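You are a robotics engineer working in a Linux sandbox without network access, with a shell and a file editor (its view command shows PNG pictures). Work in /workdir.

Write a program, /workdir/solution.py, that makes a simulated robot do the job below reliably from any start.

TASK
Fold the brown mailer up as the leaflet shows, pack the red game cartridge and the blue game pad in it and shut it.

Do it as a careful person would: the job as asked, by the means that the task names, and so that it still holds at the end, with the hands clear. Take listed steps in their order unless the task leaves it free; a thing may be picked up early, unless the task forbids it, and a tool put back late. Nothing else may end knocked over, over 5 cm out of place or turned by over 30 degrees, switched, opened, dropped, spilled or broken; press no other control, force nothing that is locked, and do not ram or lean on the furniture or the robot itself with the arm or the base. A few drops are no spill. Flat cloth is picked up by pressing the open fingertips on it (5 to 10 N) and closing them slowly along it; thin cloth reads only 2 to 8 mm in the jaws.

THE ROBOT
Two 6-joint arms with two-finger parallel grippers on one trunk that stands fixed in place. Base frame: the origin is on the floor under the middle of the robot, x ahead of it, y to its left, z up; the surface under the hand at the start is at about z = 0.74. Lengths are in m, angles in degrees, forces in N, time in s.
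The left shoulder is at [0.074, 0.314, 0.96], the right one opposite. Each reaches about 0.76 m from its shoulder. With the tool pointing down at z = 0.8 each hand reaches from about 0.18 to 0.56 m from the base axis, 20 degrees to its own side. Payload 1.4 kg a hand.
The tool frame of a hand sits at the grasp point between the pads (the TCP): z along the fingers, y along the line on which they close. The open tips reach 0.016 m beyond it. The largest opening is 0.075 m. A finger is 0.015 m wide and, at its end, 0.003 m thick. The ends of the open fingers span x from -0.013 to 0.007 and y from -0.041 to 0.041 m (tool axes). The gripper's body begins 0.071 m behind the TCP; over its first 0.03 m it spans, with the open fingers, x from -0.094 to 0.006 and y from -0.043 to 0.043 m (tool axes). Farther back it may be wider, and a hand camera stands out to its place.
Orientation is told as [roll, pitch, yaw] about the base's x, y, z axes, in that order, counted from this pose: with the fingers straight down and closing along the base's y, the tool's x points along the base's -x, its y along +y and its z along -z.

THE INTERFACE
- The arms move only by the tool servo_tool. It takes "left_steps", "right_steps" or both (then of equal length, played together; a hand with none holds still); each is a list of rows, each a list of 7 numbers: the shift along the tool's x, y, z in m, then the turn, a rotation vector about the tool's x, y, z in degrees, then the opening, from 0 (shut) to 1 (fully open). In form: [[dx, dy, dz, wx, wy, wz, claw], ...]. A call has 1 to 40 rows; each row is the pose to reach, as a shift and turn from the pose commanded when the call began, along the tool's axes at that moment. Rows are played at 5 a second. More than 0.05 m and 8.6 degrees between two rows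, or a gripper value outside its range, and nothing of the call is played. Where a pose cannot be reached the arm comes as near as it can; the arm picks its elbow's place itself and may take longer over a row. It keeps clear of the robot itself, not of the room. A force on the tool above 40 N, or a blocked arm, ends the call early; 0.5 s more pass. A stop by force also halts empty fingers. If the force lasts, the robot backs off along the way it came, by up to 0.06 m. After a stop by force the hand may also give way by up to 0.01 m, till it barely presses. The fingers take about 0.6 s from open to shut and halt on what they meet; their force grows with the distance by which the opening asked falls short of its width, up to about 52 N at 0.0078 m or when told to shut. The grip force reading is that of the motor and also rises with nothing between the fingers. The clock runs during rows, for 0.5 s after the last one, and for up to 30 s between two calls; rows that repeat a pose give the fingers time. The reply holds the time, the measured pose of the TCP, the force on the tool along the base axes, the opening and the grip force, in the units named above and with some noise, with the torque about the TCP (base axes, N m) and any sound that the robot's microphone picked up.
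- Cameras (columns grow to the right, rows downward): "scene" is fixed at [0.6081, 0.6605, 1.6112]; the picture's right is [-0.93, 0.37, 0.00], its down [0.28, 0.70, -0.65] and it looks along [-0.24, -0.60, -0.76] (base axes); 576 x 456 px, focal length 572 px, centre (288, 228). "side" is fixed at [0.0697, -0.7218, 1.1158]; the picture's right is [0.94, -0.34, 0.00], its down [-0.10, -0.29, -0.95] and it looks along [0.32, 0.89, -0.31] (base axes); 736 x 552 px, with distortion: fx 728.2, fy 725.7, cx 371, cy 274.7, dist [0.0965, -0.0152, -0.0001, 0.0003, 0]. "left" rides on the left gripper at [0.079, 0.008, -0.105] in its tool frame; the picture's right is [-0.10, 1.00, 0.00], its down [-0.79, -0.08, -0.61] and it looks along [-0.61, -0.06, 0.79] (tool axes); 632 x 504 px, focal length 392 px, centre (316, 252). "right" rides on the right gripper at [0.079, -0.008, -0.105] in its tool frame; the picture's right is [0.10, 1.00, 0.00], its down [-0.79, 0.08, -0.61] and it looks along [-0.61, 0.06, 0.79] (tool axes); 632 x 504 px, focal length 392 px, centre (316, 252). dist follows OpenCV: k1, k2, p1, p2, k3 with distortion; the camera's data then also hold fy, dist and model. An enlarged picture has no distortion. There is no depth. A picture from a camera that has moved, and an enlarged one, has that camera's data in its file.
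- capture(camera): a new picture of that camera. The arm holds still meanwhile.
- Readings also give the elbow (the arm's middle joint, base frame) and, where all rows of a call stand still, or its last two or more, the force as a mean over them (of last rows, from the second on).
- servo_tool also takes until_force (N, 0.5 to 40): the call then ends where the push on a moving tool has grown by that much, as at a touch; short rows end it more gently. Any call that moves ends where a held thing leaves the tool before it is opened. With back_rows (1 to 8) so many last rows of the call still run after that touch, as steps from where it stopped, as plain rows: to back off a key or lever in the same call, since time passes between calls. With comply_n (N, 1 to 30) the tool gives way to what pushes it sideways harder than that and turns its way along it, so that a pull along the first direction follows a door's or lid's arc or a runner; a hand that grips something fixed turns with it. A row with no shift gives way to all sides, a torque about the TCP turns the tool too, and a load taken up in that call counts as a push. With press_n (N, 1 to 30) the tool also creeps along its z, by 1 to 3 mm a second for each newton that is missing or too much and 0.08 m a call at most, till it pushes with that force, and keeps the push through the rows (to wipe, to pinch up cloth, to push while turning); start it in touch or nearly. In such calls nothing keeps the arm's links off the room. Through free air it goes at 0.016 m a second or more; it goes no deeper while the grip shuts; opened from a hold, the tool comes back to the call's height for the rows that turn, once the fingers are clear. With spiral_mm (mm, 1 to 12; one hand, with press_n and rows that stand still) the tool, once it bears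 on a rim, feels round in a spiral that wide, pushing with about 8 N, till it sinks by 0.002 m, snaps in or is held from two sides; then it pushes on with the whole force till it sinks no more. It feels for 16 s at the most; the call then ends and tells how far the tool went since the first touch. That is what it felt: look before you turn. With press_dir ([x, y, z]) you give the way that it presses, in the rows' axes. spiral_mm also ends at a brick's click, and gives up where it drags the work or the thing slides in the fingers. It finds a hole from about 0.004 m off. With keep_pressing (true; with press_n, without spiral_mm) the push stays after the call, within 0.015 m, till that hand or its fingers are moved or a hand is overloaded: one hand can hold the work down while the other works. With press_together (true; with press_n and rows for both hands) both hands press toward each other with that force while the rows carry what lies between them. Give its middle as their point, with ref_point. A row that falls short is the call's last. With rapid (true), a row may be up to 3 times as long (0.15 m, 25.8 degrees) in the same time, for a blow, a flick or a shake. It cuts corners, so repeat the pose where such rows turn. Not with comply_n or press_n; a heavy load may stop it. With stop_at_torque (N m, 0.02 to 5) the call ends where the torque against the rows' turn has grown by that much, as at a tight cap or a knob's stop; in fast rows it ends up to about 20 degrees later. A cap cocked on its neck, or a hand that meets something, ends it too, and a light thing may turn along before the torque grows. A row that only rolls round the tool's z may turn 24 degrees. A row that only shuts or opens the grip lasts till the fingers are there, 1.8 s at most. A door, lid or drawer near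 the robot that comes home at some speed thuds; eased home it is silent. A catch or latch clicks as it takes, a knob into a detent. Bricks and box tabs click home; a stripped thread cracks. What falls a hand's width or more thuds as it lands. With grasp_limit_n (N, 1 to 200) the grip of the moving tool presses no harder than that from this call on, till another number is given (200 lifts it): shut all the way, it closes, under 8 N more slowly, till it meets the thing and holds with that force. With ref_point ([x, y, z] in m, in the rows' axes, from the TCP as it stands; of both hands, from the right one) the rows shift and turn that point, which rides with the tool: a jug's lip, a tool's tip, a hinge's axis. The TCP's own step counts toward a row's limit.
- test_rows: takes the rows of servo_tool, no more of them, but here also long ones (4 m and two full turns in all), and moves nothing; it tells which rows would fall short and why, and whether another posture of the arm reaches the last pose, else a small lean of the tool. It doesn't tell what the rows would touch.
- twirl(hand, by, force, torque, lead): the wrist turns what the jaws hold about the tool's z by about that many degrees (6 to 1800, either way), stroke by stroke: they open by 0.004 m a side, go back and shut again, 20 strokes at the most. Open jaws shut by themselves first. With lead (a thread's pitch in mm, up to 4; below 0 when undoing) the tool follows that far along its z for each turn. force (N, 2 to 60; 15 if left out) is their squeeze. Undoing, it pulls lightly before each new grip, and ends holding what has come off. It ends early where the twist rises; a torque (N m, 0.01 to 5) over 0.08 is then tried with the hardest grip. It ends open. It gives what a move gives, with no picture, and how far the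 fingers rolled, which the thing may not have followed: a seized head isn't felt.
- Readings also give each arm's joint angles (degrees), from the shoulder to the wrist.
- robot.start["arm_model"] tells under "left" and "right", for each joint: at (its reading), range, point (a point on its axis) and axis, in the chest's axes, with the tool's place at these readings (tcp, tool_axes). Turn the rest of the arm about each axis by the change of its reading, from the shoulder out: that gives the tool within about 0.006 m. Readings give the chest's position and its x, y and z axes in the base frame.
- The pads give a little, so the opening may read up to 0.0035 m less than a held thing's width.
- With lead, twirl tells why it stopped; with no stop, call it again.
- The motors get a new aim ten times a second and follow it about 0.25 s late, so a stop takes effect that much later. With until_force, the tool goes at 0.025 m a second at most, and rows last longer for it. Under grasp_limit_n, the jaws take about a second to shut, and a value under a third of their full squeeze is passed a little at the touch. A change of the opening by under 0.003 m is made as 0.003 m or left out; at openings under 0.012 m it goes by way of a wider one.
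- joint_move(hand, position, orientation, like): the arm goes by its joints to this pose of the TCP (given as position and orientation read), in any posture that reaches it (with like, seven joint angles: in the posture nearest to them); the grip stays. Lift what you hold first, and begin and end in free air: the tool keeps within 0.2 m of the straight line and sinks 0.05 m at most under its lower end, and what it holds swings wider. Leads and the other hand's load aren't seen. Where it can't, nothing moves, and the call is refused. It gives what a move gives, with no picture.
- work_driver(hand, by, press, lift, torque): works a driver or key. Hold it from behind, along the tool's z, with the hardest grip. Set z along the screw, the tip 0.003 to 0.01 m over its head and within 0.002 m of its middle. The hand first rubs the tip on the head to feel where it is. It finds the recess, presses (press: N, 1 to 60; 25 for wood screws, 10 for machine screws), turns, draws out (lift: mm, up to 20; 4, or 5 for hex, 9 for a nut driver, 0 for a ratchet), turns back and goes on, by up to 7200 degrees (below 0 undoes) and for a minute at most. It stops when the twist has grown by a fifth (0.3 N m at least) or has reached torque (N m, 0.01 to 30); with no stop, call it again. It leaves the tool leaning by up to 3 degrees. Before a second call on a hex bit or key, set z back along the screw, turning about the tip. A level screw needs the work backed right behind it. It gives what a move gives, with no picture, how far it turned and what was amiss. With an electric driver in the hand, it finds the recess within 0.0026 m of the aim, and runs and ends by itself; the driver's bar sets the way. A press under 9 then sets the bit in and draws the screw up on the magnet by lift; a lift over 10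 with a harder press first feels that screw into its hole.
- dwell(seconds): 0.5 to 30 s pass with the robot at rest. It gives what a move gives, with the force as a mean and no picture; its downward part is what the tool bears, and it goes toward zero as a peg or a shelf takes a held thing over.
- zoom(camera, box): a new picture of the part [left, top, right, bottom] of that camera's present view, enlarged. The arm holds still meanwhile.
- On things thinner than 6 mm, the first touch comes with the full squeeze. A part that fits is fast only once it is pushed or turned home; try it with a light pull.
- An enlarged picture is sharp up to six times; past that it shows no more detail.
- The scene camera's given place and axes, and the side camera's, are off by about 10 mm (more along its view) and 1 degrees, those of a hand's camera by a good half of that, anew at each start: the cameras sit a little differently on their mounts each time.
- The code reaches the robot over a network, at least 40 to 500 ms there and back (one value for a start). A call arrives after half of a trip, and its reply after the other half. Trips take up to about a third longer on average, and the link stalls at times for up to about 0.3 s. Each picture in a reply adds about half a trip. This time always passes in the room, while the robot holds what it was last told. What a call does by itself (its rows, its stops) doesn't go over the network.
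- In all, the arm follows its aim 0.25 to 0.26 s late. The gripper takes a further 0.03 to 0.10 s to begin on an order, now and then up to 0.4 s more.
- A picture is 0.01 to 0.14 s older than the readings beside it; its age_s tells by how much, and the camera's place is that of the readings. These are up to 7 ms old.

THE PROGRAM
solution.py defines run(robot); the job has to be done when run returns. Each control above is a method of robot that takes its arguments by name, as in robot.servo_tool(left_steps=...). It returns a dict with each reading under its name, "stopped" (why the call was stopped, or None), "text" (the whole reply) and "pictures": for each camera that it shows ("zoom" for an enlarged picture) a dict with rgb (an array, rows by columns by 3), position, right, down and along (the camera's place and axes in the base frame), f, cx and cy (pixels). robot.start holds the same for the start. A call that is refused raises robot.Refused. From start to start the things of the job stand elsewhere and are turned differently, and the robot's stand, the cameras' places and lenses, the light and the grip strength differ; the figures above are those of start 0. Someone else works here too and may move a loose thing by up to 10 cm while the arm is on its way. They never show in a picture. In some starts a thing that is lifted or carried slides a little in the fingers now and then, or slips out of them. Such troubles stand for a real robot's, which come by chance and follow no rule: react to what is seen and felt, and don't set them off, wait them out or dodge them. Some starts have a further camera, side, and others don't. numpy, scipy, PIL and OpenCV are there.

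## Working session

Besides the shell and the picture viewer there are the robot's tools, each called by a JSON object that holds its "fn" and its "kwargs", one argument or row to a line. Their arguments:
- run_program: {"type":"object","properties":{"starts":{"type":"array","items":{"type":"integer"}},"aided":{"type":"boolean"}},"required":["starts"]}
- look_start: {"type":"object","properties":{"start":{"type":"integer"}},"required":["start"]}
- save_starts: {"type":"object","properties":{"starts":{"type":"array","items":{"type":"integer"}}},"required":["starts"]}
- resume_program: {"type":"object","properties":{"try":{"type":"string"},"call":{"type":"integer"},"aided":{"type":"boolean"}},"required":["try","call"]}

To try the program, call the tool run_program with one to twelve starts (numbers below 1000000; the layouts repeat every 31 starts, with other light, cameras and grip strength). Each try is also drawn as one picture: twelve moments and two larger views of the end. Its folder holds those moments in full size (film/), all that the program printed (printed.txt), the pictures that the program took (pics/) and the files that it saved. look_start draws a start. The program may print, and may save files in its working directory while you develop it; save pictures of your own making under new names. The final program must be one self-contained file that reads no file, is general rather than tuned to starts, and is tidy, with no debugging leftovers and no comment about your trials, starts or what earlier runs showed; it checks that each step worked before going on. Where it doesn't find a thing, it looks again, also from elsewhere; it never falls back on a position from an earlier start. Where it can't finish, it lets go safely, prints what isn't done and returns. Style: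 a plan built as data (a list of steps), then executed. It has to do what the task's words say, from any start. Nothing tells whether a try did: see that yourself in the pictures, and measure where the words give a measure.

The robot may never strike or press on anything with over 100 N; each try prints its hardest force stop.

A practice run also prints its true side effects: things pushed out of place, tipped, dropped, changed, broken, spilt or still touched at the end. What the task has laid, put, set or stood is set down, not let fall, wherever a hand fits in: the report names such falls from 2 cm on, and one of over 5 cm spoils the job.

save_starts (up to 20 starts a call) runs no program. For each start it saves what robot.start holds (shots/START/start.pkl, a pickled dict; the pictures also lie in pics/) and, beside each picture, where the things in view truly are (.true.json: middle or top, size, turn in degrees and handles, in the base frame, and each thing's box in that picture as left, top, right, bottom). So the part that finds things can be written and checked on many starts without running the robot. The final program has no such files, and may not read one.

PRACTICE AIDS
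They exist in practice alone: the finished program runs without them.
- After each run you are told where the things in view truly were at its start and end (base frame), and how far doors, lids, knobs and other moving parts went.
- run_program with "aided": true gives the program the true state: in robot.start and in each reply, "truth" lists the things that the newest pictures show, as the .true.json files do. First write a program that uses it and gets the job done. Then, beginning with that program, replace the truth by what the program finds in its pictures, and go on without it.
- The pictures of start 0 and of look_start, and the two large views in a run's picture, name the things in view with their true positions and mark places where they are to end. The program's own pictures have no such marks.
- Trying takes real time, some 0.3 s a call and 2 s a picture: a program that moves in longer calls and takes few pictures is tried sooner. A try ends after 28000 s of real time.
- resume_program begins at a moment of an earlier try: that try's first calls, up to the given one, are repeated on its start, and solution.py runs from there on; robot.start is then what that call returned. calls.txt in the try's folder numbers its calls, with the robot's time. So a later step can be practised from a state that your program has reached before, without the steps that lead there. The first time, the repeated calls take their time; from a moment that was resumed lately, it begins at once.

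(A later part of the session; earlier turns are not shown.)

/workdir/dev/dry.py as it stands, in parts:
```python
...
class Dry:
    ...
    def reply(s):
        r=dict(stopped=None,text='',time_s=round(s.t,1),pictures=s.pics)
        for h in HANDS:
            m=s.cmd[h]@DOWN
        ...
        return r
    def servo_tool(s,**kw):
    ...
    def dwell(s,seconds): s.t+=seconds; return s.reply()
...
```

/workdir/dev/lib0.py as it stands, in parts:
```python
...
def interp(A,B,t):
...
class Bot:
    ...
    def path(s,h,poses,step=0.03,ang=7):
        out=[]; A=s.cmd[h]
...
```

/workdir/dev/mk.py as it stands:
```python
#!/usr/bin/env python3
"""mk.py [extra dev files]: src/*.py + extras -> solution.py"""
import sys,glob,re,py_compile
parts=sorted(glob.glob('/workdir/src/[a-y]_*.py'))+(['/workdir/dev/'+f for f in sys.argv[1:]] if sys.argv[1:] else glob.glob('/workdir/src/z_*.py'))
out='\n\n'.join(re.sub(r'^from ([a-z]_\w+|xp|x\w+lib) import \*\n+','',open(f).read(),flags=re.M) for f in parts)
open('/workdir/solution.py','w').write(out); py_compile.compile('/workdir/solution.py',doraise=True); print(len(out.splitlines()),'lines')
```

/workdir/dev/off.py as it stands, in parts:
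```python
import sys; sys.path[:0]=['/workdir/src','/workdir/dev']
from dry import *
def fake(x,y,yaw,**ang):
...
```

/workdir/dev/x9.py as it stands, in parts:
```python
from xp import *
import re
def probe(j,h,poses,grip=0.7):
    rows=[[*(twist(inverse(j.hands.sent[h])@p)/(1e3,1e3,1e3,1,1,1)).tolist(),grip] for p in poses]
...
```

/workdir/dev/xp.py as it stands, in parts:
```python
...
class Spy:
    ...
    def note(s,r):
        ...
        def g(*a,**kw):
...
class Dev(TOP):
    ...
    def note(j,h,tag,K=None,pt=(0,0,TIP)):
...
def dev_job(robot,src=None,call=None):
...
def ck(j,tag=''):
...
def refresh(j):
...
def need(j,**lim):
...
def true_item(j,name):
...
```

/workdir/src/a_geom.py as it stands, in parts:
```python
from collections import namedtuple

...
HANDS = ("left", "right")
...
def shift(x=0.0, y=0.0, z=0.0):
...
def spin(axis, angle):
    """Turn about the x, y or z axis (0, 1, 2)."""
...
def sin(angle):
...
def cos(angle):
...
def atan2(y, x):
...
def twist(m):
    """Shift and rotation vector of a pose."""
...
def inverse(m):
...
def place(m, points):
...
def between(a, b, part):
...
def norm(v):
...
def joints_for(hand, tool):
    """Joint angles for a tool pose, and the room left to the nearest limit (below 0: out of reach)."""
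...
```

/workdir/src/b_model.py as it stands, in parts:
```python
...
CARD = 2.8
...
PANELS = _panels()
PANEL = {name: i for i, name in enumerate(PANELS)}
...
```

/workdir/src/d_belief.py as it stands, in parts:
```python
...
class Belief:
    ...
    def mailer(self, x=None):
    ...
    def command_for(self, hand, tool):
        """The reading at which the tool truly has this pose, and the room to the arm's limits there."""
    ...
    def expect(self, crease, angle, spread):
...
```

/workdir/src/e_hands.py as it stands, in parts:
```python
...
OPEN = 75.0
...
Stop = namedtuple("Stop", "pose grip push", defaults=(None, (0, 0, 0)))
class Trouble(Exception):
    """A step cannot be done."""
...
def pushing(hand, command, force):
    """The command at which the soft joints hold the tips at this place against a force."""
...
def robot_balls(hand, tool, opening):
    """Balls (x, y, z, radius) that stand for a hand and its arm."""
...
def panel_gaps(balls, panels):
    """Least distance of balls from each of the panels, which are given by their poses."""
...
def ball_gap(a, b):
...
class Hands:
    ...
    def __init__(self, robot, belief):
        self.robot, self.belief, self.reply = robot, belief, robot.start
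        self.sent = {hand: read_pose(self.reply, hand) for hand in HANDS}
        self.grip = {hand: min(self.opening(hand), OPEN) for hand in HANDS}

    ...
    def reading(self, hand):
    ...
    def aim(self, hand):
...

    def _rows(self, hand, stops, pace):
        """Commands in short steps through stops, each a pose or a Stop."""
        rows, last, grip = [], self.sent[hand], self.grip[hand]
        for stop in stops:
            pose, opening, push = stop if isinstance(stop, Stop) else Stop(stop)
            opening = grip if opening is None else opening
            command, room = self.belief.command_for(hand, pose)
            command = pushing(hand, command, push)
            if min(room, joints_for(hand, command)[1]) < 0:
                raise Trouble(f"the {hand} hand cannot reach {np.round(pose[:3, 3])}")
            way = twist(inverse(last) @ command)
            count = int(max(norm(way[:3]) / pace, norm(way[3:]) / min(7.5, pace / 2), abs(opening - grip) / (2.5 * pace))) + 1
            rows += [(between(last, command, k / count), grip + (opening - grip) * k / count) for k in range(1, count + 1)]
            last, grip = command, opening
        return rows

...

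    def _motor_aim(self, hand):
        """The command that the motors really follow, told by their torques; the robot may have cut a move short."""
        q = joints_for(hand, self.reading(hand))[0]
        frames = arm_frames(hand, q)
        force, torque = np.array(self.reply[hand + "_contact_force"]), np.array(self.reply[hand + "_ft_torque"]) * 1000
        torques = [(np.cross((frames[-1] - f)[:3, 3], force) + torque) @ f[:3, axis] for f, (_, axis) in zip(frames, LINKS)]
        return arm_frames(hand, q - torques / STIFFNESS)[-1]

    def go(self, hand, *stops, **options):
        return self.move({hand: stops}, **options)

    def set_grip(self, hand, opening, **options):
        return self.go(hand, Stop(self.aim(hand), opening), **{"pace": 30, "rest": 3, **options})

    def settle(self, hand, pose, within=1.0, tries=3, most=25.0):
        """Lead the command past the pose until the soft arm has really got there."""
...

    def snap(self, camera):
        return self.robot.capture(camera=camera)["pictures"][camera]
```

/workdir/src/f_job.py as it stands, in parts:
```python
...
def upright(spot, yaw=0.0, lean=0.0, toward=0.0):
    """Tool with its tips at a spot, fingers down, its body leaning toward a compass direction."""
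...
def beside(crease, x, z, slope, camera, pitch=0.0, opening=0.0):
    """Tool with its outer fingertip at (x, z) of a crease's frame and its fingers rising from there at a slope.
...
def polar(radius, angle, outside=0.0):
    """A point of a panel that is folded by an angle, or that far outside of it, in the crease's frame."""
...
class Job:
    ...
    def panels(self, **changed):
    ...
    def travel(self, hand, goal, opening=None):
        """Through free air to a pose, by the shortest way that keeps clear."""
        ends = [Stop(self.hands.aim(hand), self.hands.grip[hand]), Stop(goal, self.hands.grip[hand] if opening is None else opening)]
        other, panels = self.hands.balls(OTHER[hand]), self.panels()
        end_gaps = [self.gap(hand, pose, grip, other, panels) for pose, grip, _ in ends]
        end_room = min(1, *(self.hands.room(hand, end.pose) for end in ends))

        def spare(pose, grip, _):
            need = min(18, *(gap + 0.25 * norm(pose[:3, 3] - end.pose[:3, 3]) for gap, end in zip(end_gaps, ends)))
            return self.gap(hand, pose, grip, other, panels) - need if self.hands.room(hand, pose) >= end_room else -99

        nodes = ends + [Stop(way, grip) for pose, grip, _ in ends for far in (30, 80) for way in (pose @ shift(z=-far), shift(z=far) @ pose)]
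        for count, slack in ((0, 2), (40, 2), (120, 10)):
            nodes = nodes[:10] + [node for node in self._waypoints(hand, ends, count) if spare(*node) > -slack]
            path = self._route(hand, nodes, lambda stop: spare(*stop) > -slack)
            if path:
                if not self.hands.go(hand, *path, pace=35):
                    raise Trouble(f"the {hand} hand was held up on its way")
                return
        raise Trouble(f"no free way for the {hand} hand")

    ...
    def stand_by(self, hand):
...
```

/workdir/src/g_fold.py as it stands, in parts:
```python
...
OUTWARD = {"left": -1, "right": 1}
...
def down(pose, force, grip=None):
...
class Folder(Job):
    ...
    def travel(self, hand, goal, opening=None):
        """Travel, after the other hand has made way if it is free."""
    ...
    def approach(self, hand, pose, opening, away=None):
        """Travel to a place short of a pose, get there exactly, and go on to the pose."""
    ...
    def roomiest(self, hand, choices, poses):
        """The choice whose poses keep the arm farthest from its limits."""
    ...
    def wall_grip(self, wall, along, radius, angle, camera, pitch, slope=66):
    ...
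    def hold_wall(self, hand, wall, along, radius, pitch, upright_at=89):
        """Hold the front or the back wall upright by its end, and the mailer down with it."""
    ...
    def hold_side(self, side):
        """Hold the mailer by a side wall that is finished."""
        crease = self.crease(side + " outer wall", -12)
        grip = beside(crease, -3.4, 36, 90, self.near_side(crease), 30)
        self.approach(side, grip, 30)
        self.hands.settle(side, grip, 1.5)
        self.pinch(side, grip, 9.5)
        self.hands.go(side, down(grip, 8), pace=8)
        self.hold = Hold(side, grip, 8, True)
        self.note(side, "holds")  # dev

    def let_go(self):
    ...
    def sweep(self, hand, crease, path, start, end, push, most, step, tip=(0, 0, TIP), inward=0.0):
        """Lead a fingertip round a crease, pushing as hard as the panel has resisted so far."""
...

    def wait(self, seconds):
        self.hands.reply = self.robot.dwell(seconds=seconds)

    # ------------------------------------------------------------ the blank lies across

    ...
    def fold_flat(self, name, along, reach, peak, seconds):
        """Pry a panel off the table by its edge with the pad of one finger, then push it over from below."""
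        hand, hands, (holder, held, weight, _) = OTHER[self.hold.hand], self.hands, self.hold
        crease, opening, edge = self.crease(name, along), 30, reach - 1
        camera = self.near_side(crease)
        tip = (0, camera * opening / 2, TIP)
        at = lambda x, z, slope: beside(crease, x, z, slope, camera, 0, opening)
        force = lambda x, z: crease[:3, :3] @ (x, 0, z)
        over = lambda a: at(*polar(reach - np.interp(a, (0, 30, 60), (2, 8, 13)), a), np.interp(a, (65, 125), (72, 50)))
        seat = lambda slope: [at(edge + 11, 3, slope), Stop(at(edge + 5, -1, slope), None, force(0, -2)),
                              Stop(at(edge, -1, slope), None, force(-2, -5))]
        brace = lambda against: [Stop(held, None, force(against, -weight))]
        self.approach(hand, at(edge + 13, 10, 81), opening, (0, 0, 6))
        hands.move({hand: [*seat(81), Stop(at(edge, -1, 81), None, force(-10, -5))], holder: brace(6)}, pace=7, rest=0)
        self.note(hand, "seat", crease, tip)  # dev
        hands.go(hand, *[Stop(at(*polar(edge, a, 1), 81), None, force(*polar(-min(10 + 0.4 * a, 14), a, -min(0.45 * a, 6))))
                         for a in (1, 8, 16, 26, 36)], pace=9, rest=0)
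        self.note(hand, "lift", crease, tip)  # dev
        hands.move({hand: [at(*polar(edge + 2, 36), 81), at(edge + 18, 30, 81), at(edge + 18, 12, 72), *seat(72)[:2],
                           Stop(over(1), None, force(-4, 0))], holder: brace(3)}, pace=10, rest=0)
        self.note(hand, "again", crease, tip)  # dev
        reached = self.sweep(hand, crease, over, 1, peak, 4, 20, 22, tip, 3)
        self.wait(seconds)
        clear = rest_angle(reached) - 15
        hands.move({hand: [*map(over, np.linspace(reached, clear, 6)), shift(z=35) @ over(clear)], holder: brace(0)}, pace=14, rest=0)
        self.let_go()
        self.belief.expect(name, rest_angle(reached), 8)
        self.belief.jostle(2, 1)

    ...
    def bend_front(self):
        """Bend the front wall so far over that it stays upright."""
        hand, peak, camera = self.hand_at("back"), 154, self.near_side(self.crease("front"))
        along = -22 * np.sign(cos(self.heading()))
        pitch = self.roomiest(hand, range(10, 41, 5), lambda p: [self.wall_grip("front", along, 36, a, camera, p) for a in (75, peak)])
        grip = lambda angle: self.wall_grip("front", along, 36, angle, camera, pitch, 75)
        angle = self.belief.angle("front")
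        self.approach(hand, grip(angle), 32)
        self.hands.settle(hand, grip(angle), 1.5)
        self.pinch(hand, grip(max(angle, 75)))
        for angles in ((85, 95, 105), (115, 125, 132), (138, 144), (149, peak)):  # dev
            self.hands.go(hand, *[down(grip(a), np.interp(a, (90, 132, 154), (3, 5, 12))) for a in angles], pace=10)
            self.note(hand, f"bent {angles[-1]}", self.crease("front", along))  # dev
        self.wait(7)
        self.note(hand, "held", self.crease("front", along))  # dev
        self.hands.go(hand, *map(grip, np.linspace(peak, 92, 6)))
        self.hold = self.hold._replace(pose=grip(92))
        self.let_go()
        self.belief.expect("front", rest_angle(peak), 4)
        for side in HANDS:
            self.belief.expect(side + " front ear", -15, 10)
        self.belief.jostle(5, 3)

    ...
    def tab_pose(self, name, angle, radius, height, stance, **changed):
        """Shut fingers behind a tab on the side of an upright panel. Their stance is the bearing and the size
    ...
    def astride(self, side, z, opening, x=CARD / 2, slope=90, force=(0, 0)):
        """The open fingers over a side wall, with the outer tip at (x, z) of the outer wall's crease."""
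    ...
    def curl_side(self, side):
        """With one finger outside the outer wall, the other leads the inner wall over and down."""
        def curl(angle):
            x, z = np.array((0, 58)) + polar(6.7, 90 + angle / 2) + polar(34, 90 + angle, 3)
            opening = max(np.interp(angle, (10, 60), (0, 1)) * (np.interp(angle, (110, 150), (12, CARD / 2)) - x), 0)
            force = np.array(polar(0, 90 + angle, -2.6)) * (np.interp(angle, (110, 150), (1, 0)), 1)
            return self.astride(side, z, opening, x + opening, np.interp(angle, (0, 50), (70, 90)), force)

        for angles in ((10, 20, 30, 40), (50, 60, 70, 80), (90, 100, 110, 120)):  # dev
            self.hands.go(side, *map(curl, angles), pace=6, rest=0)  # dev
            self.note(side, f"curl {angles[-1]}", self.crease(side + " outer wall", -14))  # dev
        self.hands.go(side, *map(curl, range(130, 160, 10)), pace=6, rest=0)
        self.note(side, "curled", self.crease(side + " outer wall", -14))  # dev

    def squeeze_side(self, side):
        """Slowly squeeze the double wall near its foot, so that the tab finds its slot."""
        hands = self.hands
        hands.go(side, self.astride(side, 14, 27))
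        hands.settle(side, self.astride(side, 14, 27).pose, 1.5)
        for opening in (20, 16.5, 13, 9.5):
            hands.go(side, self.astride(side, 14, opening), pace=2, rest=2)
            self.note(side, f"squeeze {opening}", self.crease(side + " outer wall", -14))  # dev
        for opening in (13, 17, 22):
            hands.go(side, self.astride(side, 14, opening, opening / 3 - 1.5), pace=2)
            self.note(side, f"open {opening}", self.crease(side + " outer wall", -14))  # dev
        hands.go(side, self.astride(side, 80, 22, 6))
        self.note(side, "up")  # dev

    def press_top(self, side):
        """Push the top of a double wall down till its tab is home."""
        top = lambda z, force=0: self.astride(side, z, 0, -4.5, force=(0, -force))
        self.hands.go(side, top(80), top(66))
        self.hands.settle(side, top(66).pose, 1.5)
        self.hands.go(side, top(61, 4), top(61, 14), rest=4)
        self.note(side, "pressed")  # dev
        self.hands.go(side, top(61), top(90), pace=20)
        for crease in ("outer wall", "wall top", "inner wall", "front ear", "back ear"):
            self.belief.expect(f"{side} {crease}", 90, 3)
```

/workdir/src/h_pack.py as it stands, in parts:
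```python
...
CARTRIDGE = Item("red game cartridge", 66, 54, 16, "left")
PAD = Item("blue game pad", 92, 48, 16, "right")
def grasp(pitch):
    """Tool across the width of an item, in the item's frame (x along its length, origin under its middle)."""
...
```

```bash
cd /workdir; cat dev/off.py; python3 - <<'E'
s=open('src/e_hands.py').read()
a=s.index('    def _rows(self, hand, stops, pace):'); b=s.index('    def _motor_aim')
s=s[:a]+'''    def _commands(self, hand, stops):
        """The commanded pose and opening for each of the stops; a stop is a pose or a Stop."""
        commands, grip = [], self.grip[hand]
        for stop in stops:
            pose, opening, push = stop if isinstance(stop, Stop) else Stop(stop)
            grip = grip if opening is None else opening
            command, room = self.belief.command_for(hand, pose)
            command = pushing(hand, command, push)
            if min(room, joints_for(hand, command)[1]) < 0:
                raise Trouble(f"the {hand} hand cannot reach {np.round(pose[:3, 3])}")
            commands.append((command, grip))
        return commands

    def _rows(self, hand, commands, pace):
        """The way through commands in short steps."""
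        rows, last, grip = [], self.sent[hand], self.grip[hand]
        for command, opening in commands:
            way = twist(inverse(last) @ command)
            count = int(max(norm(way[:3]) / pace, norm(way[3:]) / min(7.5, pace / 2), abs(opening - grip) / (2.5 * pace))) + 1
            rows += [(between(last, command, k / count), grip + (opening - grip) * k / count) for k in range(1, count + 1)]
            last, grip = command, opening
        return rows

    def move(self, paths, pace=12.0, rest=1, **options):
        """Play paths for one hand or both; pace is in mm a row. Card that slips from the fingers does not end them."""
        commands = {hand: self._commands(hand, stops) for hand, stops in paths.items()}
        for _ in range(4):
            commands = self._play({hand: self._rows(hand, way, pace) for hand, way in commands.items()}, rest, options)
            if not commands:
                return
        raise Trouble("the fingers keep losing their hold")

    def _play(self, rows, rest, options):
        """Send rows to the robot. Gives what is left of them, for both hands, if the fingers lost hold of something."""
        count = max(map(len, rows.values())) + rest
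        rows = {hand: (r + r[-1:] * count)[:count] for hand, r in rows.items()}
        for first in range(0, count, 40):
            steps = {hand + "_steps": [[*(twist(inverse(self.sent[hand]) @ command) / (1e3, 1e3, 1e3, 1, 1, 1)).tolist(),
                                        float(np.clip(grip / OPEN, 0, 1))] for command, grip in r[first:first + 40]]
                     for hand, r in rows.items()}
            self.hear(self.robot.servo_tool(**steps, **options))
            stopped = self.reply["stopped"]
            if stopped:
                done = min(first + int((re.findall(r"row (\\d+)", stopped) or [1])[0]), count) - 1
                left = {hand: rows[hand][done:] if hand in rows else [(self.sent[hand], self.grip[hand])] for hand in HANDS}
                self.sent = {hand: self.reading(hand) for hand in HANDS}
                self.grip = {hand: left[hand][0][1] for hand in HANDS}
                if "left the tool" not in stopped:
                    raise Trouble(stopped.split(";")[0])
                return left
            for hand, r in rows.items():
                self.sent[hand], self.grip[hand] = r[first:first + 40][-1]
            astray = [hand for hand in rows if hand + " hand out of reach" in self.reply["text"]
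                      and norm((self._motor_aim(hand) - self.sent[hand])[:3, 3]) > 20]
            for hand in astray:
                self.sent[hand] = self._motor_aim(hand)
            if astray:
                raise Trouble(f"the {astray[0]} arm was in its own way")
        return None

    def hear(self, reply):
        self.reply = reply
        self.clicks += "click" in reply["text"]

    def wait(self, seconds):
        self.hear(self.robot.dwell(seconds=seconds))

'''+s[b:]
s=s.replace('''self.robot, self.belief, self.reply = robot, belief, robot.start''','''self.robot, self.belief, self.reply, self.clicks = robot, belief, robot.start, 0''')
s=s.replace("        return self.move({hand: stops}, **options)","        self.move({hand: stops}, **options)").replace("        return self.go(hand, Stop(self.aim(hand), opening)","        self.go(hand, Stop(self.aim(hand), opening)")
open('src/e_hands.py','w').write(s)
s=open('src/a_geom.py').read()
s=s.replace("from collections import namedtuple","import re\nfrom collections import namedtuple")
open('src/a_geom.py','w').write(s)
s=open('src/f_job.py').read()
s=s.replace('''                if not self.hands.go(hand, *path, pace=35):
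                    raise Trouble(f"the {hand} hand was held up on its way")
                return''','''                self.hands.go(hand, *path, pace=35)
                return''')
open('src/f_job.py','w').write(s)
for f in ('src/g_fold.py','src/i_shut.py'):
    s=open(f).read()
    s=s.replace('''    def wait(self, seconds):
        self.hands.reply = self.robot.dwell(seconds=seconds)

''','').replace("self.wait(","self.hands.wait(")
    open(f,'w').write(s)
E
cat > /tmp/s1.py <<'E'
import sys; sys.path[:0]=['/workdir/src','/workdir/dev']
from off import *
from xp import *
full={f'{s}_{c}'.replace(' ','_'):90 for s in HANDS for c in('outer wall','wall top','inner wall','front ear','back ear')}
def box(x,y,**k):
    j=fake(x,y,-90,**{**full,'front':90,'back':90,'flap':31,**k}); j.__class__=Dev; return j
names=list(PANELS)
for x in (360,420,480):
  j=box(x,10)
  for item,level,opts in((CARTRIDGE,0,[(p,0,yc,'Y') for p in(-35,-25,25,35) for yc in(-10,)]+[(25,r,3,'X') for r in(0,8)]),(PAD,16,[(p,r,yc,'X') for p in(-30,20,30) for r,yc in((0,-8),(8,-3),(14,2))])):
    for p,r,yc,ax in opts:
        h=item.hand
        held=grasp(p)
        W=j.belief.mailer()@shift(0,yc,CARD+level)@spin(0,r)@(spin(2,90+90*OUTWARD[h]) if ax=='X' else spin(2,90))
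        out=[]
        for up in(0,30,78-level):
            pose=shift(z=up)@W@held; b=robot_balls(h,pose,item.width+6); g=panel_gaps(b,j.panels()); g[0]=99
            out.append(f'{names[g.argmin()][:12]} {g.min():.0f} lid/flap {min(g[3],g[4]):.0f} room {j.hands.room(h,pose):.0f}')
        print(x,item.name[:4],p,r,yc,ax,' | '.join(out))
E
./run.sh /tmp/s1.py
```

```text
import sys; sys.path[:0]=['/workdir/src','/workdir/dev']
from dry import *
def fake(x,y,yaw,**ang):
    r=Dry(); r.cmd={h:upright((300,330*SIDE[h],TABLE+170)) for h in HANDS}; r.start.update(r.reply())
    j=Dev.__new__(Dev); j.robot=Spy(r); j.belief=Belief(CAMERA_MOUNT); j.hands=Hands(j.robot,j.belief); j.belief.x[:3]=x,y,yaw
    for k,v in ang.items(): j.belief.expect(k.replace('_',' '),v,1)
    return j
360 red  -35 0 -10 Y back -10 lid/flap -9 room -16 | flap -12 lid/flap -12 room -19 | lid -10 lid/flap -10 room -24
360 red  -25 0 -10 Y back -8 lid/flap -8 room 6 | flap -12 lid/flap -12 room 2 | flap -10 lid/flap -10 room -6
360 red  25 0 -10 Y front -0 lid/flap 6 room 16 | lid 6 lid/flap 6 room 16 | flap -12 lid/flap -12 room 37
360 red  35 0 -10 Y front -8 lid/flap 23 room 3 | front 6 lid/flap 23 room 3 | flap -1 lid/flap -1 room 10
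360 red  25 0 3 X flap -23 lid/flap -23 room 67 | flap -13 lid/flap -13 room 64 | flap -14 lid/flap -14 room 55
360 red  25 8 3 X front -8 lid/flap 2 room 59 | lid 2 lid/flap 2 room 60 | flap -12 lid/flap -12 room 64
360 blue -30 0 -8 X left front e -11 lid/flap 7 room -16 | front 3 lid/flap 7 room -18 | flap 4 lid/flap 4 room -21
360 blue -30 8 -3 X left front e -11 lid/flap 7 room -12 | front -2 lid/flap 7 room -15 | left wing 5 lid/flap 7 room -18
360 blue -30 14 2 X left wall to -11 lid/flap 6 room -3 | left outer w -5 lid/flap 6 room -7 | left wing 2 lid/flap 6 room -16
360 blue 20 0 -8 X flap -11 lid/flap -11 room 62 | flap -1 lid/flap -1 room 56 | flap -13 lid/flap -13 room 50
360 blue 20 8 -3 X front -1 lid/flap 10 room 66 | flap 9 lid/flap 9 room 65 | flap -4 lid/flap -4 room 59
360 blue 20 14 2 X front -5 lid/flap 14 room 62 | front 12 lid/flap 14 room 63 | flap 1 lid/flap 1 room 66
360 blue 30 0 -8 X flap -10 lid/flap -10 room 64 | flap -3 lid/flap -3 room 66 | flap -14 lid/flap -14 room 61
360 blue 30 8 -3 X front -3 lid/flap 9 room 57 | flap 6 lid/flap 6 room 59 | flap -6 lid/flap -6 room 62
360 blue 30 14 2 X front -6 lid/flap 13 room 53 | front 12 lid/flap 13 room 55 | flap -2 lid/flap -2 room 57
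420 red  -35 0 -10 Y lid -26 lid/flap -26 room -65 | flap -24 lid/flap -24 room -64 | lid -10 lid/flap -10 room -67
420 red  -25 0 -10 Y flap -22 lid/flap -22 room -33 | flap -12 lid/flap -12 room -34 | flap -10 lid/flap -10 room -39
420 red  25 0 -10 Y front -0 lid/flap 6 room 68 | lid 6 lid/flap 6 room 63 | flap -12 lid/flap -12 room 54
420 red  35 0 -10 Y front -8 lid/flap 23 room 63 | front 6 lid/flap 23 room 63 | flap -1 lid/flap -1 room 63
420 red  25 0 3 X flap -23 lid/flap -23 room 60 | flap -13 lid/flap -13 room 55 | flap -14 lid/flap -14 room 47
420 red  25 8 3 X front -8 lid/flap 2 room 65 | lid 2 lid/flap 2 room 65 | flap -12 lid/flap -12 room 58
420 blue -30 0 -8 X left front e -11 lid/flap 7 room -50 | front 3 lid/flap 7 room -51 | flap 4 lid/flap 4 room -54
420 blue -30 8 -3 X left front e -11 lid/flap 7 room -36 | front -2 lid/flap 7 room -38 | left wing 5 lid/flap 7 room -41
420 blue -30 14 2 X left wall to -11 lid/flap 6 room -27 | left outer w -5 lid/flap 6 room -29 | left wing 2 lid/flap 6 room -32
420 blue 20 0 -8 X flap -11 lid/flap -11 room 53 | flap -1 lid/flap -1 room 48 | flap -13 lid/flap -13 room 42
420 blue 20 8 -3 X front -1 lid/flap 10 room 64 | flap 9 lid/flap 9 room 59 | flap -4 lid/flap -4 room 53
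420 blue 20 14 2 X front -5 lid/flap 14 room 68 | front 12 lid/flap 14 room 66 | flap 1 lid/flap 1 room 60
420 blue 30 0 -8 X flap -10 lid/flap -10 room 64 | flap -3 lid/flap -3 room 59 | flap -14 lid/flap -14 room 53
420 blue 30 8 -3 X front -3 lid/flap 9 room 67 | flap 6 lid/flap 6 room 67 | flap -6 lid/flap -6 room 63
420 blue 30 14 2 X front -6 lid/flap 13 room 66 | front 12 lid/flap 13 room 66 | flap -2 lid/flap -2 room 66
480 red  -35 0 -10 Y flap -22 lid/flap -22 room -118 | flap -21 lid/flap -21 room -117 | flap -35 lid/flap -35 room -119
480 red  -25 0 -10 Y flap -22 lid/flap -22 room -85 | flap -34 lid/flap -34 room -86 | flap -21 lid/flap -21 room -91
480 red  25 0 -10 Y front -0 lid/flap 6 room 62 | lid 6 lid/flap 6 room 57 | flap -12 lid/flap -12 room 49
480 red  35 0 -10 Y front -8 lid/flap 23 room 66 | front 6 lid/flap 23 room 66 | flap -1 lid/flap -1 room 64
480 red  25 0 3 X flap -23 lid/flap -23 room 49 | flap -13 lid/flap -13 room 44 | flap -14 lid/flap -14 room 35
480 red  25 8 3 X front -8 lid/flap 2 room 61 | lid 2 lid/flap 2 room 58 | flap -12 lid/flap -12 room 49
480 blue -30 0 -8 X left front e -11 lid/flap 7 room -88 | front 3 lid/flap 7 room -89 | flap 4 lid/flap 4 room -92
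480 blue -30 8 -3 X left front e -11 lid/flap 7 room -73 | front -2 lid/flap 7 room -74 | left wing 5 lid/flap 7 room -77
480 blue -30 14 2 X left wall to -11 lid/flap 6 room -63 | left outer w -5 lid/flap 6 room -64 | left wing 2 lid/flap 6 room -67
480 blue 20 0 -8 X flap -11 lid/flap -11 room 41 | flap -1 lid/flap -1 room 36 | flap -13 lid/flap -13 room 31
480 blue 20 8 -3 X front -1 lid/flap 10 room 54 | flap 9 lid/flap 9 room 50 | flap -4 lid/flap -4 room 44
480 blue 20 14 2 X front -5 lid/flap 14 room 64 | front 12 lid/flap 14 room 59 | flap 1 lid/flap 1 room 53
480 blue 30 0 -8 X flap -10 lid/flap -10 room 53 | flap -3 lid/flap -3 room 48 | flap -14 lid/flap -14 room 42
480 blue 30 8 -3 X front -3 lid/flap 9 room 63 | flap 6 lid/flap 6 room 60 | flap -6 lid/flap -6 room 55
480 blue 30 14 2 X front -6 lid/flap 13 room 62 | front 12 lid/flap 13 room 62 | flap -2 lid/flap -2 room 62
```

```bash
cd /workdir; cat > /tmp/lib1.py <<'E'
import sys; sys.path[:0]=['/workdir/src','/workdir/dev']
from off import *
from xp import *
from scipy.optimize import differential_evolution as de
full={f'{s}_{c}'.replace(' ','_'):90 for s in HANDS for c in('outer wall','wall top','inner wall','front ear','back ear')}
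def box(x,y,**k):
    j=fake(x,y,-90,**{**full,'front':90,'back':90,'flap':31,**k}); j.__class__=Dev; return j
names=list(PANELS)
E
cat > /tmp/s1.py <<'E'
from lib1 import *
js=[box(x,10) for x in(400,360,480)]; P=js[0].panels()
for item,level,ax in((CARTRIDGE,0,'X'),(CARTRIDGE,0,'Y'),(PAD,16,'X')):
    h=item.hand
    cor=np.array([(a*item.length/2,b*item.width/2,c,0.1) for a in(-1,1) for b in(-1,1) for c in(0,16)])
    def ev(v,show=False):
        p,r,yc,r2,yc2,gx=v; worst=99; out=[]
        held=upright((gx,0,4+6*sin(abs(p))),0,p,180)
        for t in(0,.25,.5,.75,1):
            rr=r+(r2-r)*t; z=CARD+level+(70-CARD-level)*t+(item.width if ax=='X' else item.length)/2*sin(abs(rr))
            L=shift(0,yc+(yc2-yc)*t,z)@spin(0,rr)@(spin(2,90+90*OUTWARD[h]) if ax=='X' else spin(2,90))
            W=js[0].belief.mailer()@L
            c=cor.copy(); c[:,:3]=place(W,cor[:,:3])
            g=panel_gaps(np.vstack([robot_balls(h,W@held,item.width+4),c]),P); g[0]=99
            room=min(j.hands.room(h,j.belief.mailer()@L@held) for j in js[1:]) if t in(0,1) else 99
            worst=min(worst,g.min(),room); out.append(f'{names[g.argmin()][:12]} {g.min():.0f}')
        if show: print(item.name[:4],ax,v,round(worst,1),out)
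        return -worst+0.15*abs(r)
    r=de(ev,[(0,40),(0,20),(-12,14),(0,35),(-20,14),(-22,10)],maxiter=22,popsize=7,seed=1,polish=False); ev(r.x,True)
E
cat > /tmp/s2.py <<'E'
from lib1 import *
js=[box(x,y) for x,y in((400,10),(360,-5),(480,25),(360,25),(480,-5))]
name='right wing'
hb=robot_balls('left',js[0].wall_grip('front',-42,40,89,-1,28),3)
def ev(v,show=False):
    st=(v[:3],v[3:6]); worst=99; out=[]
    for a in(-16,15,45,80,115,140,158):
        j=js[0]; pose=j.tab_pose(name,a,36,48,st); b=robot_balls('right',pose,0)
        g=panel_gaps(b,j.panels(**{name:max(a+5,0),'lid':7*cos(a)}))
        gw=g[PANEL[name]]; g[PANEL[name]]=99
        gw2=panel_gaps(b[b[:,3]>3.1],j.panels(**{name:max(a+5,0)}))[PANEL[name]]
        room=min(k.hands.room('right',k.tab_pose(name,a,36,48,st)) for k in js[1:])
        o=ball_gap(b,hb)
        worst=min(worst,g.min()+8*(a>150),room,o/2,gw2*3+12); out.append(f'{a}: {names[g.argmin()][:8]} {g.min():.0f} w{gw:.0f}/{gw2:.0f} r{room:.0f} o{o:.0f}')
    if show: print(v,round(worst,1),*out,sep='\n  ')
    return -worst
ev(np.array([28,54,92,72,50,140.]),True)
for bounds in([(-60,40),(30,100),(20,160),(20,110),(30,100),(60,220)],[(-60,40),(30,100),(-100,20),(20,110),(30,100),(-60,60)]):
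    r=de(ev,bounds,maxiter=14,popsize=6,seed=1,polish=False); ev(r.x,True)
E
export PYTHONPATH=/tmp; (time ./run.sh /tmp/s1.py) > /tmp/o1 2>&1 & (time ./run.sh /tmp/s2.py) > /tmp/o2 2>&1; wait; cat /tmp/o1 /tmp/o2; cat run.sh
```

```text
Traceback (most recent call last):
  File "/tmp/s1.py", line 1, in <module>
    from lib1 import *
  File "/tmp/lib1.py", line 2, in <module>
    from off import *
  File "/workdir/dev/off.py", line 2, in <module>
    from dry import *
  File "/workdir/dev/dry.py", line 3, in <module>
    from xp import *
  File "/workdir/dev/xp.py", line 1, in <module>
    from i_shut import *
  File "/workdir/src/i_shut.py", line 1, in <module>
    from h_pack import *
  File "/workdir/src/h_pack.py", line 1, in <module>
    from g_fold import *
  File "/workdir/src/g_fold.py", line 1, in <module>
    from f_job import *
  File "/workdir/src/f_job.py", line 1, in <module>
    from e_hands import *
  File "/workdir/src/e_hands.py", line 1, in <module>
    from d_belief import *
  File "/workdir/src/d_belief.py", line 1, in <module>
    from c_see import *
  File "/workdir/src/c_see.py", line 1, in <module>
    from b_model import *
  File "/workdir/src/b_model.py", line 1, in <module>
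    from a_geom import *
  File "/workdir/src/a_geom.py", line 4, in <module>
    import cv2
ModuleNotFoundError: No module named 'cv2'

real	0m0.059s
user	0m0.045s
sys	0m0.012s
Traceback (most recent call last):
  File "/tmp/s2.py", line 1, in <module>
    from lib1 import *
  File "/tmp/lib1.py", line 2, in <module>
    from off import *
  File "/workdir/dev/off.py", line 2, in <module>
    from dry import *
  File "/workdir/dev/dry.py", line 3, in <module>
    from xp import *
  File "/workdir/dev/xp.py", line 1, in <module>
    from i_shut import *
  File "/workdir/src/i_shut.py", line 1, in <module>
    from h_pack import *
  File "/workdir/src/h_pack.py", line 1, in <module>
    from g_fold import *
  File "/workdir/src/g_fold.py", line 1, in <module>
    from f_job import *
  File "/workdir/src/f_job.py", line 1, in <module>
    from e_hands import *
  File "/workdir/src/e_hands.py", line 1, in <module>
    from d_belief import *
  File "/workdir/src/d_belief.py", line 1, in <module>
    from c_see import *
  File "/workdir/src/c_see.py", line 1, in <module>
    from b_model import *
  File "/workdir/src/b_model.py", line 1, in <module>
    from a_geom import *
  File "/workdir/src/a_geom.py", line 4, in <module>
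    import cv2
ModuleNotFoundError: No module named 'cv2'

real	0m0.099s
user	0m0.082s
sys	0m0.016s
#!/bin/bash
PYTHONPATH=$PYTHONPATH:/workdir/dev:/workdir/src exec python3 "$@"
```

```bash
cd /workdir; cp /tmp/lib1.py dev/lib1.py; (time ./run.sh /tmp/s1.py) > /tmp/o1 2>&1 & (time ./run.sh /tmp/s2.py) > /tmp/o2 2>&1; wait; cat /tmp/o1 /tmp/o2
```

```text
red  X [11.4  8.7  7.4 18.5 -1.2  3.7] 0.4 ['lid 0', 'front 4', 'front 9', 'front 14', 'flap 12']
red  Y [33.1 11.5  5.4 25.5  4.   9.1] 8.7 ['lid 9', 'back 11', 'back 12', 'flap 10', 'flap 13']
blue X [ 11.5   9.1   4.1   9.7  -9.1 -12.8] 7.1 ['front 7', 'front 10', 'front 11', 'flap 11', 'flap 8']

real	0m27.468s
user	0m27.026s
sys	0m0.099s
[ 28.  54.  92.  72.  50. 140.]
  -3.1
  -16: lid 32 w1/-2 r45 o130
  15: lid 31 w-1/2 r37 o118
  45: lid 30 w-2/2 r28 o101
  80: lid 30 w-3/6 r23 o73
  115: lid 30 w-0/12 r24 o30
  140: lid 23 w3/15 r26 o3
  158: lid 15 w5/11 r26 o-6
[  8.   66.2  24.8  44.9  63.5 149.8]
  21.0
  -16: lid 35 w6/4 r24 o133
  15: lid 32 w1/6 r26 o120
  45: lid 29 w-0/9 r32 o103
  80: lid 29 w-1/15 r27 o81
  115: lid 27 w2/19 r22 o66
  140: lid 22 w4/16 r21 o52
  158: lid 13 w4/6 r24 o43
[-2.  60.9 16.6 49.2 66.6 56. ]
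  18.4
  -16: lid 35 w9/6 r25 o133
  15: lid 31 w3/7 r27 o121
  45: lid 29 w2/11 r32 o104
  80: lid 29 w0/14 r27 o84
  115: flap 24 w1/13 r21 o66
  140: flap 18 w4/12 r21 o49
  158: flap 11 w5/7 r24 o43

real	1m13.504s
user	1m12.566s
sys	0m0.072s
```

```bash
cd /workdir; cat > src/h_pack.py <<'E'
from g_fold import *

# ---------------------------------------------------------------- packing

Item = namedtuple("Item", "name length width height hand")
CARTRIDGE = Item("red game cartridge", 66, 54, 16, "left")
PAD = Item("blue game pad", 92, 48, 16, "right")


def grasp(pitch):
    """Tool across the width of an item, in the item's frame (x along its length, origin under its middle)."""
    return upright((-5, 0, 5 + 6 * sin(abs(pitch))), 0, pitch, 180)


class Packer(Folder):
    def pick(self, hand, item, where, pitch):
        """Lift an item that lies at a pose. Gives the tool's pose in the item's frame."""
        hands = self.hands
        where = self.roomiest(hand, (where, where @ spin(2, 180)), lambda w: [w @ grasp(pitch)])
        pose = where @ grasp(pitch)
        self.approach(hand, pose, OPEN, (0, 0, 30))
        hands.settle(hand, pose, 1.5)
        hands.go(hand, Stop(hands.aim(hand), 0), pace=8, rest=3)
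        held = inverse(where) @ hands.pose(hand)
        held = shift(y=-held[1, 3]) @ spin(2, -atan2(-held[0, 1], held[1, 1])) @ held
        self.note(hand, f"picked {twist(inverse(pose) @ hands.pose(hand))}")  # dev
        hands.go(hand, shift(z=50) @ pose, pace=10)
        return held

    def pack(self, item, where, level):
        """Lay an item into the mailer, on what is there. The hand leans away from the open lid."""
        hand, hands = item.hand, self.hands
        held = self.pick(hand, item, where, 10)
        at = lambda y, z, roll: (self.belief.mailer() @ shift(0, y, z + item.width / 2 * sin(roll)) @ spin(0, roll)
                                 @ spin(2, 90 + 90 * OUTWARD[hand]) @ held)
        over, near, home = at(-6, 72, 15), at(4 - level / 5, CARD + level + 14, 10), at(6 - level / 5, CARD + level, 10)
        self.travel(hand, over)
        hands.settle(hand, over)
        hands.go(hand, hands.lead(hand, over) @ near, pace=8)
        hands.settle(hand, near)
        lead = hands.lead(hand, near)
        hands.go(hand, down(lead @ home, 1), pace=5, rest=2)
        self.note(hand, f"put {twist(inverse(home) @ hands.pose(hand))}")  # dev
        hands.set_grip(hand, item.width + 5, pace=6)
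        hands.go(hand, lead @ near, lead @ over, pace=10)
        self.note(hand, "out")  # dev
E
cat > src/i_shut.py <<'E'
from h_pack import *

# ---------------------------------------------------------------- shutting

LID, FLAP, PALM = 94.4, 51.6, 84.0


class Shutter(Packer):
    def fold_wing(self, side):
        name, peak = side + " wing", 158
        over = lambda a, radius=36, height=48: self.tab_pose(name, a, radius, height, ((5, 63, 20), (47, 65, 70)))
        behind = min(self.belief.angle(name), 60) - 17
        self.approach(side, over(behind, 40), 0, (over(behind, 70, 58) - over(behind, 40))[:3, 3])
        crease = self.crease(name, 155)
        self.note(side, "behind", crease)  # dev
        self.sweep(side, crease, over, behind, peak, 2.2, 3.5, 36)
        self.hands.wait(6)
        self.note(side, "held", crease)  # dev
        self.hands.go(side, *map(over, np.linspace(peak, 70, 5)), over(60, 70, 58), pace=16, rest=0)
        self.belief.expect(name, 92, 6)
        self.note(side, "wing")  # dev

    def bend_flap(self, hand):
        """With the open fingers on both sides of the lid, the palm bends the flap over."""
        hands, peak = self.hands, 114
        crease = self.crease("flap", 28 * OUTWARD[hand])

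        def cage(angle, above=0):
            x, z = np.add(polar(FLAP, angle), polar(above, 22, 57))
            return beside(crease, x, z, 22, -OUTWARD[hand], 28, OPEN) @ shift(-6, 0, PALM)

        angle = self.belief.angle("flap")
        self.approach(hand, cage(angle, 15), OPEN, (cage(angle, 90) - cage(angle, 15))[:3, 3])
        hands.settle(hand, cage(angle, 15), 1.5)
        hands.go(hand, *[down(cage(a), np.interp(a, (30, 60), (0, 3.5))) for a in np.linspace(angle, peak, 8)], pace=8, rest=5)
        self.note(hand, "cage", crease)  # dev
        hands.go(hand, *map(cage, (90, 70, 55)), cage(55, 90), pace=14)
        self.belief.expect("flap", 56, 6)
        self.note(hand, "flap")  # dev

    def shut_lid(self, hand):
        """One fingertip keeps the flap bent while the other tips the lid, until the flap is behind the front wall."""
        hands, crease, radius = self.hands, self.crease("lid"), 31
        fingers = lambda x, z, slope, opening, force=0: down(
            beside(crease, x, z, slope, -OUTWARD[hand], 20, opening) @ shift(-6), force, opening)

        def back_tip(lid, flap, off=0.0):
            slope = np.interp(lid, (0, 66), (8, 33))
            front = np.add(polar(LID, lid), polar(radius, lid + flap, CARD / 2 + off))
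            across, normal = np.array(polar(0, slope, 1)), np.array(polar(0, lid, 1))
            opening = min((CARD / 2 + off - front @ normal) / (across @ normal), OPEN)
            return *(front + opening * across), slope, opening

        wedge = lambda lid, flap, off=0.0: fingers(*back_tip(lid, flap, off), np.interp(flap, (60, 100), (0, 2.5)))
        lid, flap = self.belief.angle("lid"), self.belief.angle("flap")
        start = wedge(lid, flap, 8)
        self.approach(hand, start.pose, start.grip, (0, 0, 20))
        for way in (((lid + 2, 65, 3), (lid + 4, 80, 1)), ((lid + 6, 95), (lid + 10, 108)), ((25, 114), (38, 116)), ((50, 116),)):  # dev
            hands.go(hand, *[wedge(*w) for w in way], pace=6)  # dev
            self.note(hand, f"wedge {way[-1]} {twist(inverse(wedge(*way[-1]).pose) @ hands.pose(hand))}")  # dev
        hands.settle(hand, wedge(50, 116).pose, 1.5)
        self.note(hand, "settled")  # dev
        lead = hands.lead(hand, wedge(50, 116).pose)
        for a in (58, 67):  # dev
            hands.go(hand, Stop(lead @ wedge(a, 116).pose, wedge(a, 116).grip), pace=5, rest=2)  # dev
            self.note(hand, f"in {a}")  # dev
        along = norm(back_tip(67, 116)[:2])
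        on_lid = lambda angle, slope, opening, force: fingers(*polar(along, angle, CARD / 2), slope, opening, force)
        hands.go(hand, on_lid(68, 20, 52, 4), on_lid(70, 8, OPEN, 4), pace=6)
        self.note(hand, "opened")  # dev
        hands.go(hand, on_lid(80, 5, OPEN, 5), on_lid(90, 5, OPEN, 6), on_lid(90, 5, OPEN, 10), pace=5)
        self.note(hand, "down")  # dev
        hands.wait(8)
        hands.go(hand, on_lid(90, 5, OPEN, 0), shift(z=40) @ on_lid(90, 5, OPEN, 0).pose)
        self.belief.expect("lid", 88, 4)
        self.belief.expect("flap", 91, 2)
        self.note(hand, "shut")  # dev
E
python3 - <<'E'
s=open('/workdir/src/e_hands.py').read()
s=s.replace('''    def snap(self''','''    def lead(self, hand, pose):
        """The shift and turn by which the command runs ahead of a pose that the hand has got to."""
        return self.aim(hand) @ inverse(pose)

    def snap(self''')
open('/workdir/src/e_hands.py','w').write(s)
s=open('/workdir/src/g_fold.py').read()
a=s.index('        for opening in (20, 16.5, 13, 9.5):'); b=s.index('    def press_top')
s=s[:a]+'''        clicks = hands.clicks
        hands.go(side, *[self.astride(side, 14, opening) for opening in (20, 20, 20, 16.5, 16.5, 16.5, 13)], pace=2, rest=2)
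        self.note(side, "squeezed")  # dev
        for opening in (9.5, 13, 5, 13):
            if hands.clicks == clicks:
                hands.go(side, self.astride(side, 14, max(opening, 9.5))._replace(grip=opening), pace=2, rest=5)
                self.note(side, f"squeeze {opening}")  # dev
        hands.go(side, self.astride(side, 14, 16, 3.5), self.astride(side, 14, 22, 6), pace=2, rest=0)
        hands.go(side, self.astride(side, 80, 22, 6), rest=0)
        self.note(side, "up")  # dev

'''+s[b:]
open('/workdir/src/g_fold.py','w').write(s)
E
cat > dev/x8.py <<'E'
from xp import *
def run(robot):
    j=dev_job(robot,'045_start3',266)
    j.stand_by('left'); j.stand_by('right'); refresh(j)
    j.pack(CARTRIDGE,true_item(j,'red game cartridge'),0); j.stand_by('left'); refresh(j); ck(j,'cartridge'); print(j.robot.things['red game cartridge'])
    j.pack(PAD,true_item(j,'blue game pad'),16); j.stand_by('right'); refresh(j); ck(j,'pad'); print(j.robot.things['blue game pad'])
    j.hold_wall('left','front',42,40,28,89.5); j.fold_wing('right'); j.let_go(); refresh(j); ck(j,'right wing'); need(j,right_wing=(80,120))
    j.hold_wall('right','front',42,40,28,89.5); j.fold_wing('left'); j.let_go(); refresh(j); ck(j,'left wing'); need(j,left_wing=(80,120))
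    j.bend_flap('left'); refresh(j); ck(j,'flap'); need(j,flap=(45,70))
    j.shut_lid('left'); j.stand_by('left'); refresh(j); j.hands.wait(5); ck(j,'shut')
E
./run.sh dev/dry.py x8 045_start3 266 | tail -22 | cut -c1-150; python3 dev/mk.py xp.py x8.py
```

```text
  #320 sweep 18 r38 b40 y1 Fr-0.0 Ft0.0 op4.5 | 
  #321 sweep 76 r36 b76 y0 Fr-0.0 Ft0.0 op4.5 | 
  #322 sweep 112 r36 b112 y0 Fr-0.0 Ft0.0 op4.5 | 
  #323 sweep 148 r36 b148 y0 Fr0.0 Ft0.0 op4.5 | 
  #324 sweep 158 r36 b158 y0 Fr0.0 Ft0.0 op4.5 | 
  #325 held r36 b158 y0 Fr0.0 Ft0.0 op4.5 | 
  #326 wing op4.5 | 
== ck 331 left wing t=144.2 [0.42, 0.038, 0.741] -87.0 0 Lfroear 89.4? Linnwal 87.8? Lwaltop 91.5? Loutwal 89.5? fro 89.2? bac 88.9? lid -0.7? Lwin -1
  #335 cage r103 b170 y-32 Fr0.0 Ft0.0 op75.0 | 
  #336 flap op75.0 | 
== ck 338 flap t=166.6 [0.42, 0.038, 0.741] -87.0 0 Lfroear 89.4? Linnwal 87.8? Lwaltop 91.5? Loutwal 89.5? fro 89.2? bac 88.9? lid -0.7? Lwin -1.3? L
  #341 wedge (np.float64(4.2), 80, 1) [ 3.9 -3.8  3.9  1.   0.8 -0.3] op32.7 | 
  #342 wedge (np.float64(10.2), 108) [ 8.3 -8.9  7.1  2.   1.5 -0.5] op31.3 | 
  #343 wedge (38, 116) [  9.4 -12.8   4.9   2.6   1.7  -0.3] op31.0 | 
  #344 wedge (50, 116) [  9.7 -14.    3.9   2.7   1.7  -0.1] op32.5 | 
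  #345 settled op32.5 | 
  #346 in 58 op33.8 | 
  #347 in 67 op36.0 | 
  #348 opened op75.0 | 
  #349 down op75.0 | 
  #351 shut op75.0 | 
== ck 355 shut t=210.8 [0.42, 0.038, 0.741] -87.0 0 Lfroear 89.4? Linnwal 87.8? Lwaltop 91.5? Loutwal 89.5? fro 89.2? bac 88.9? lid -0.7? Lwin -1.3? L
1447 lines
```

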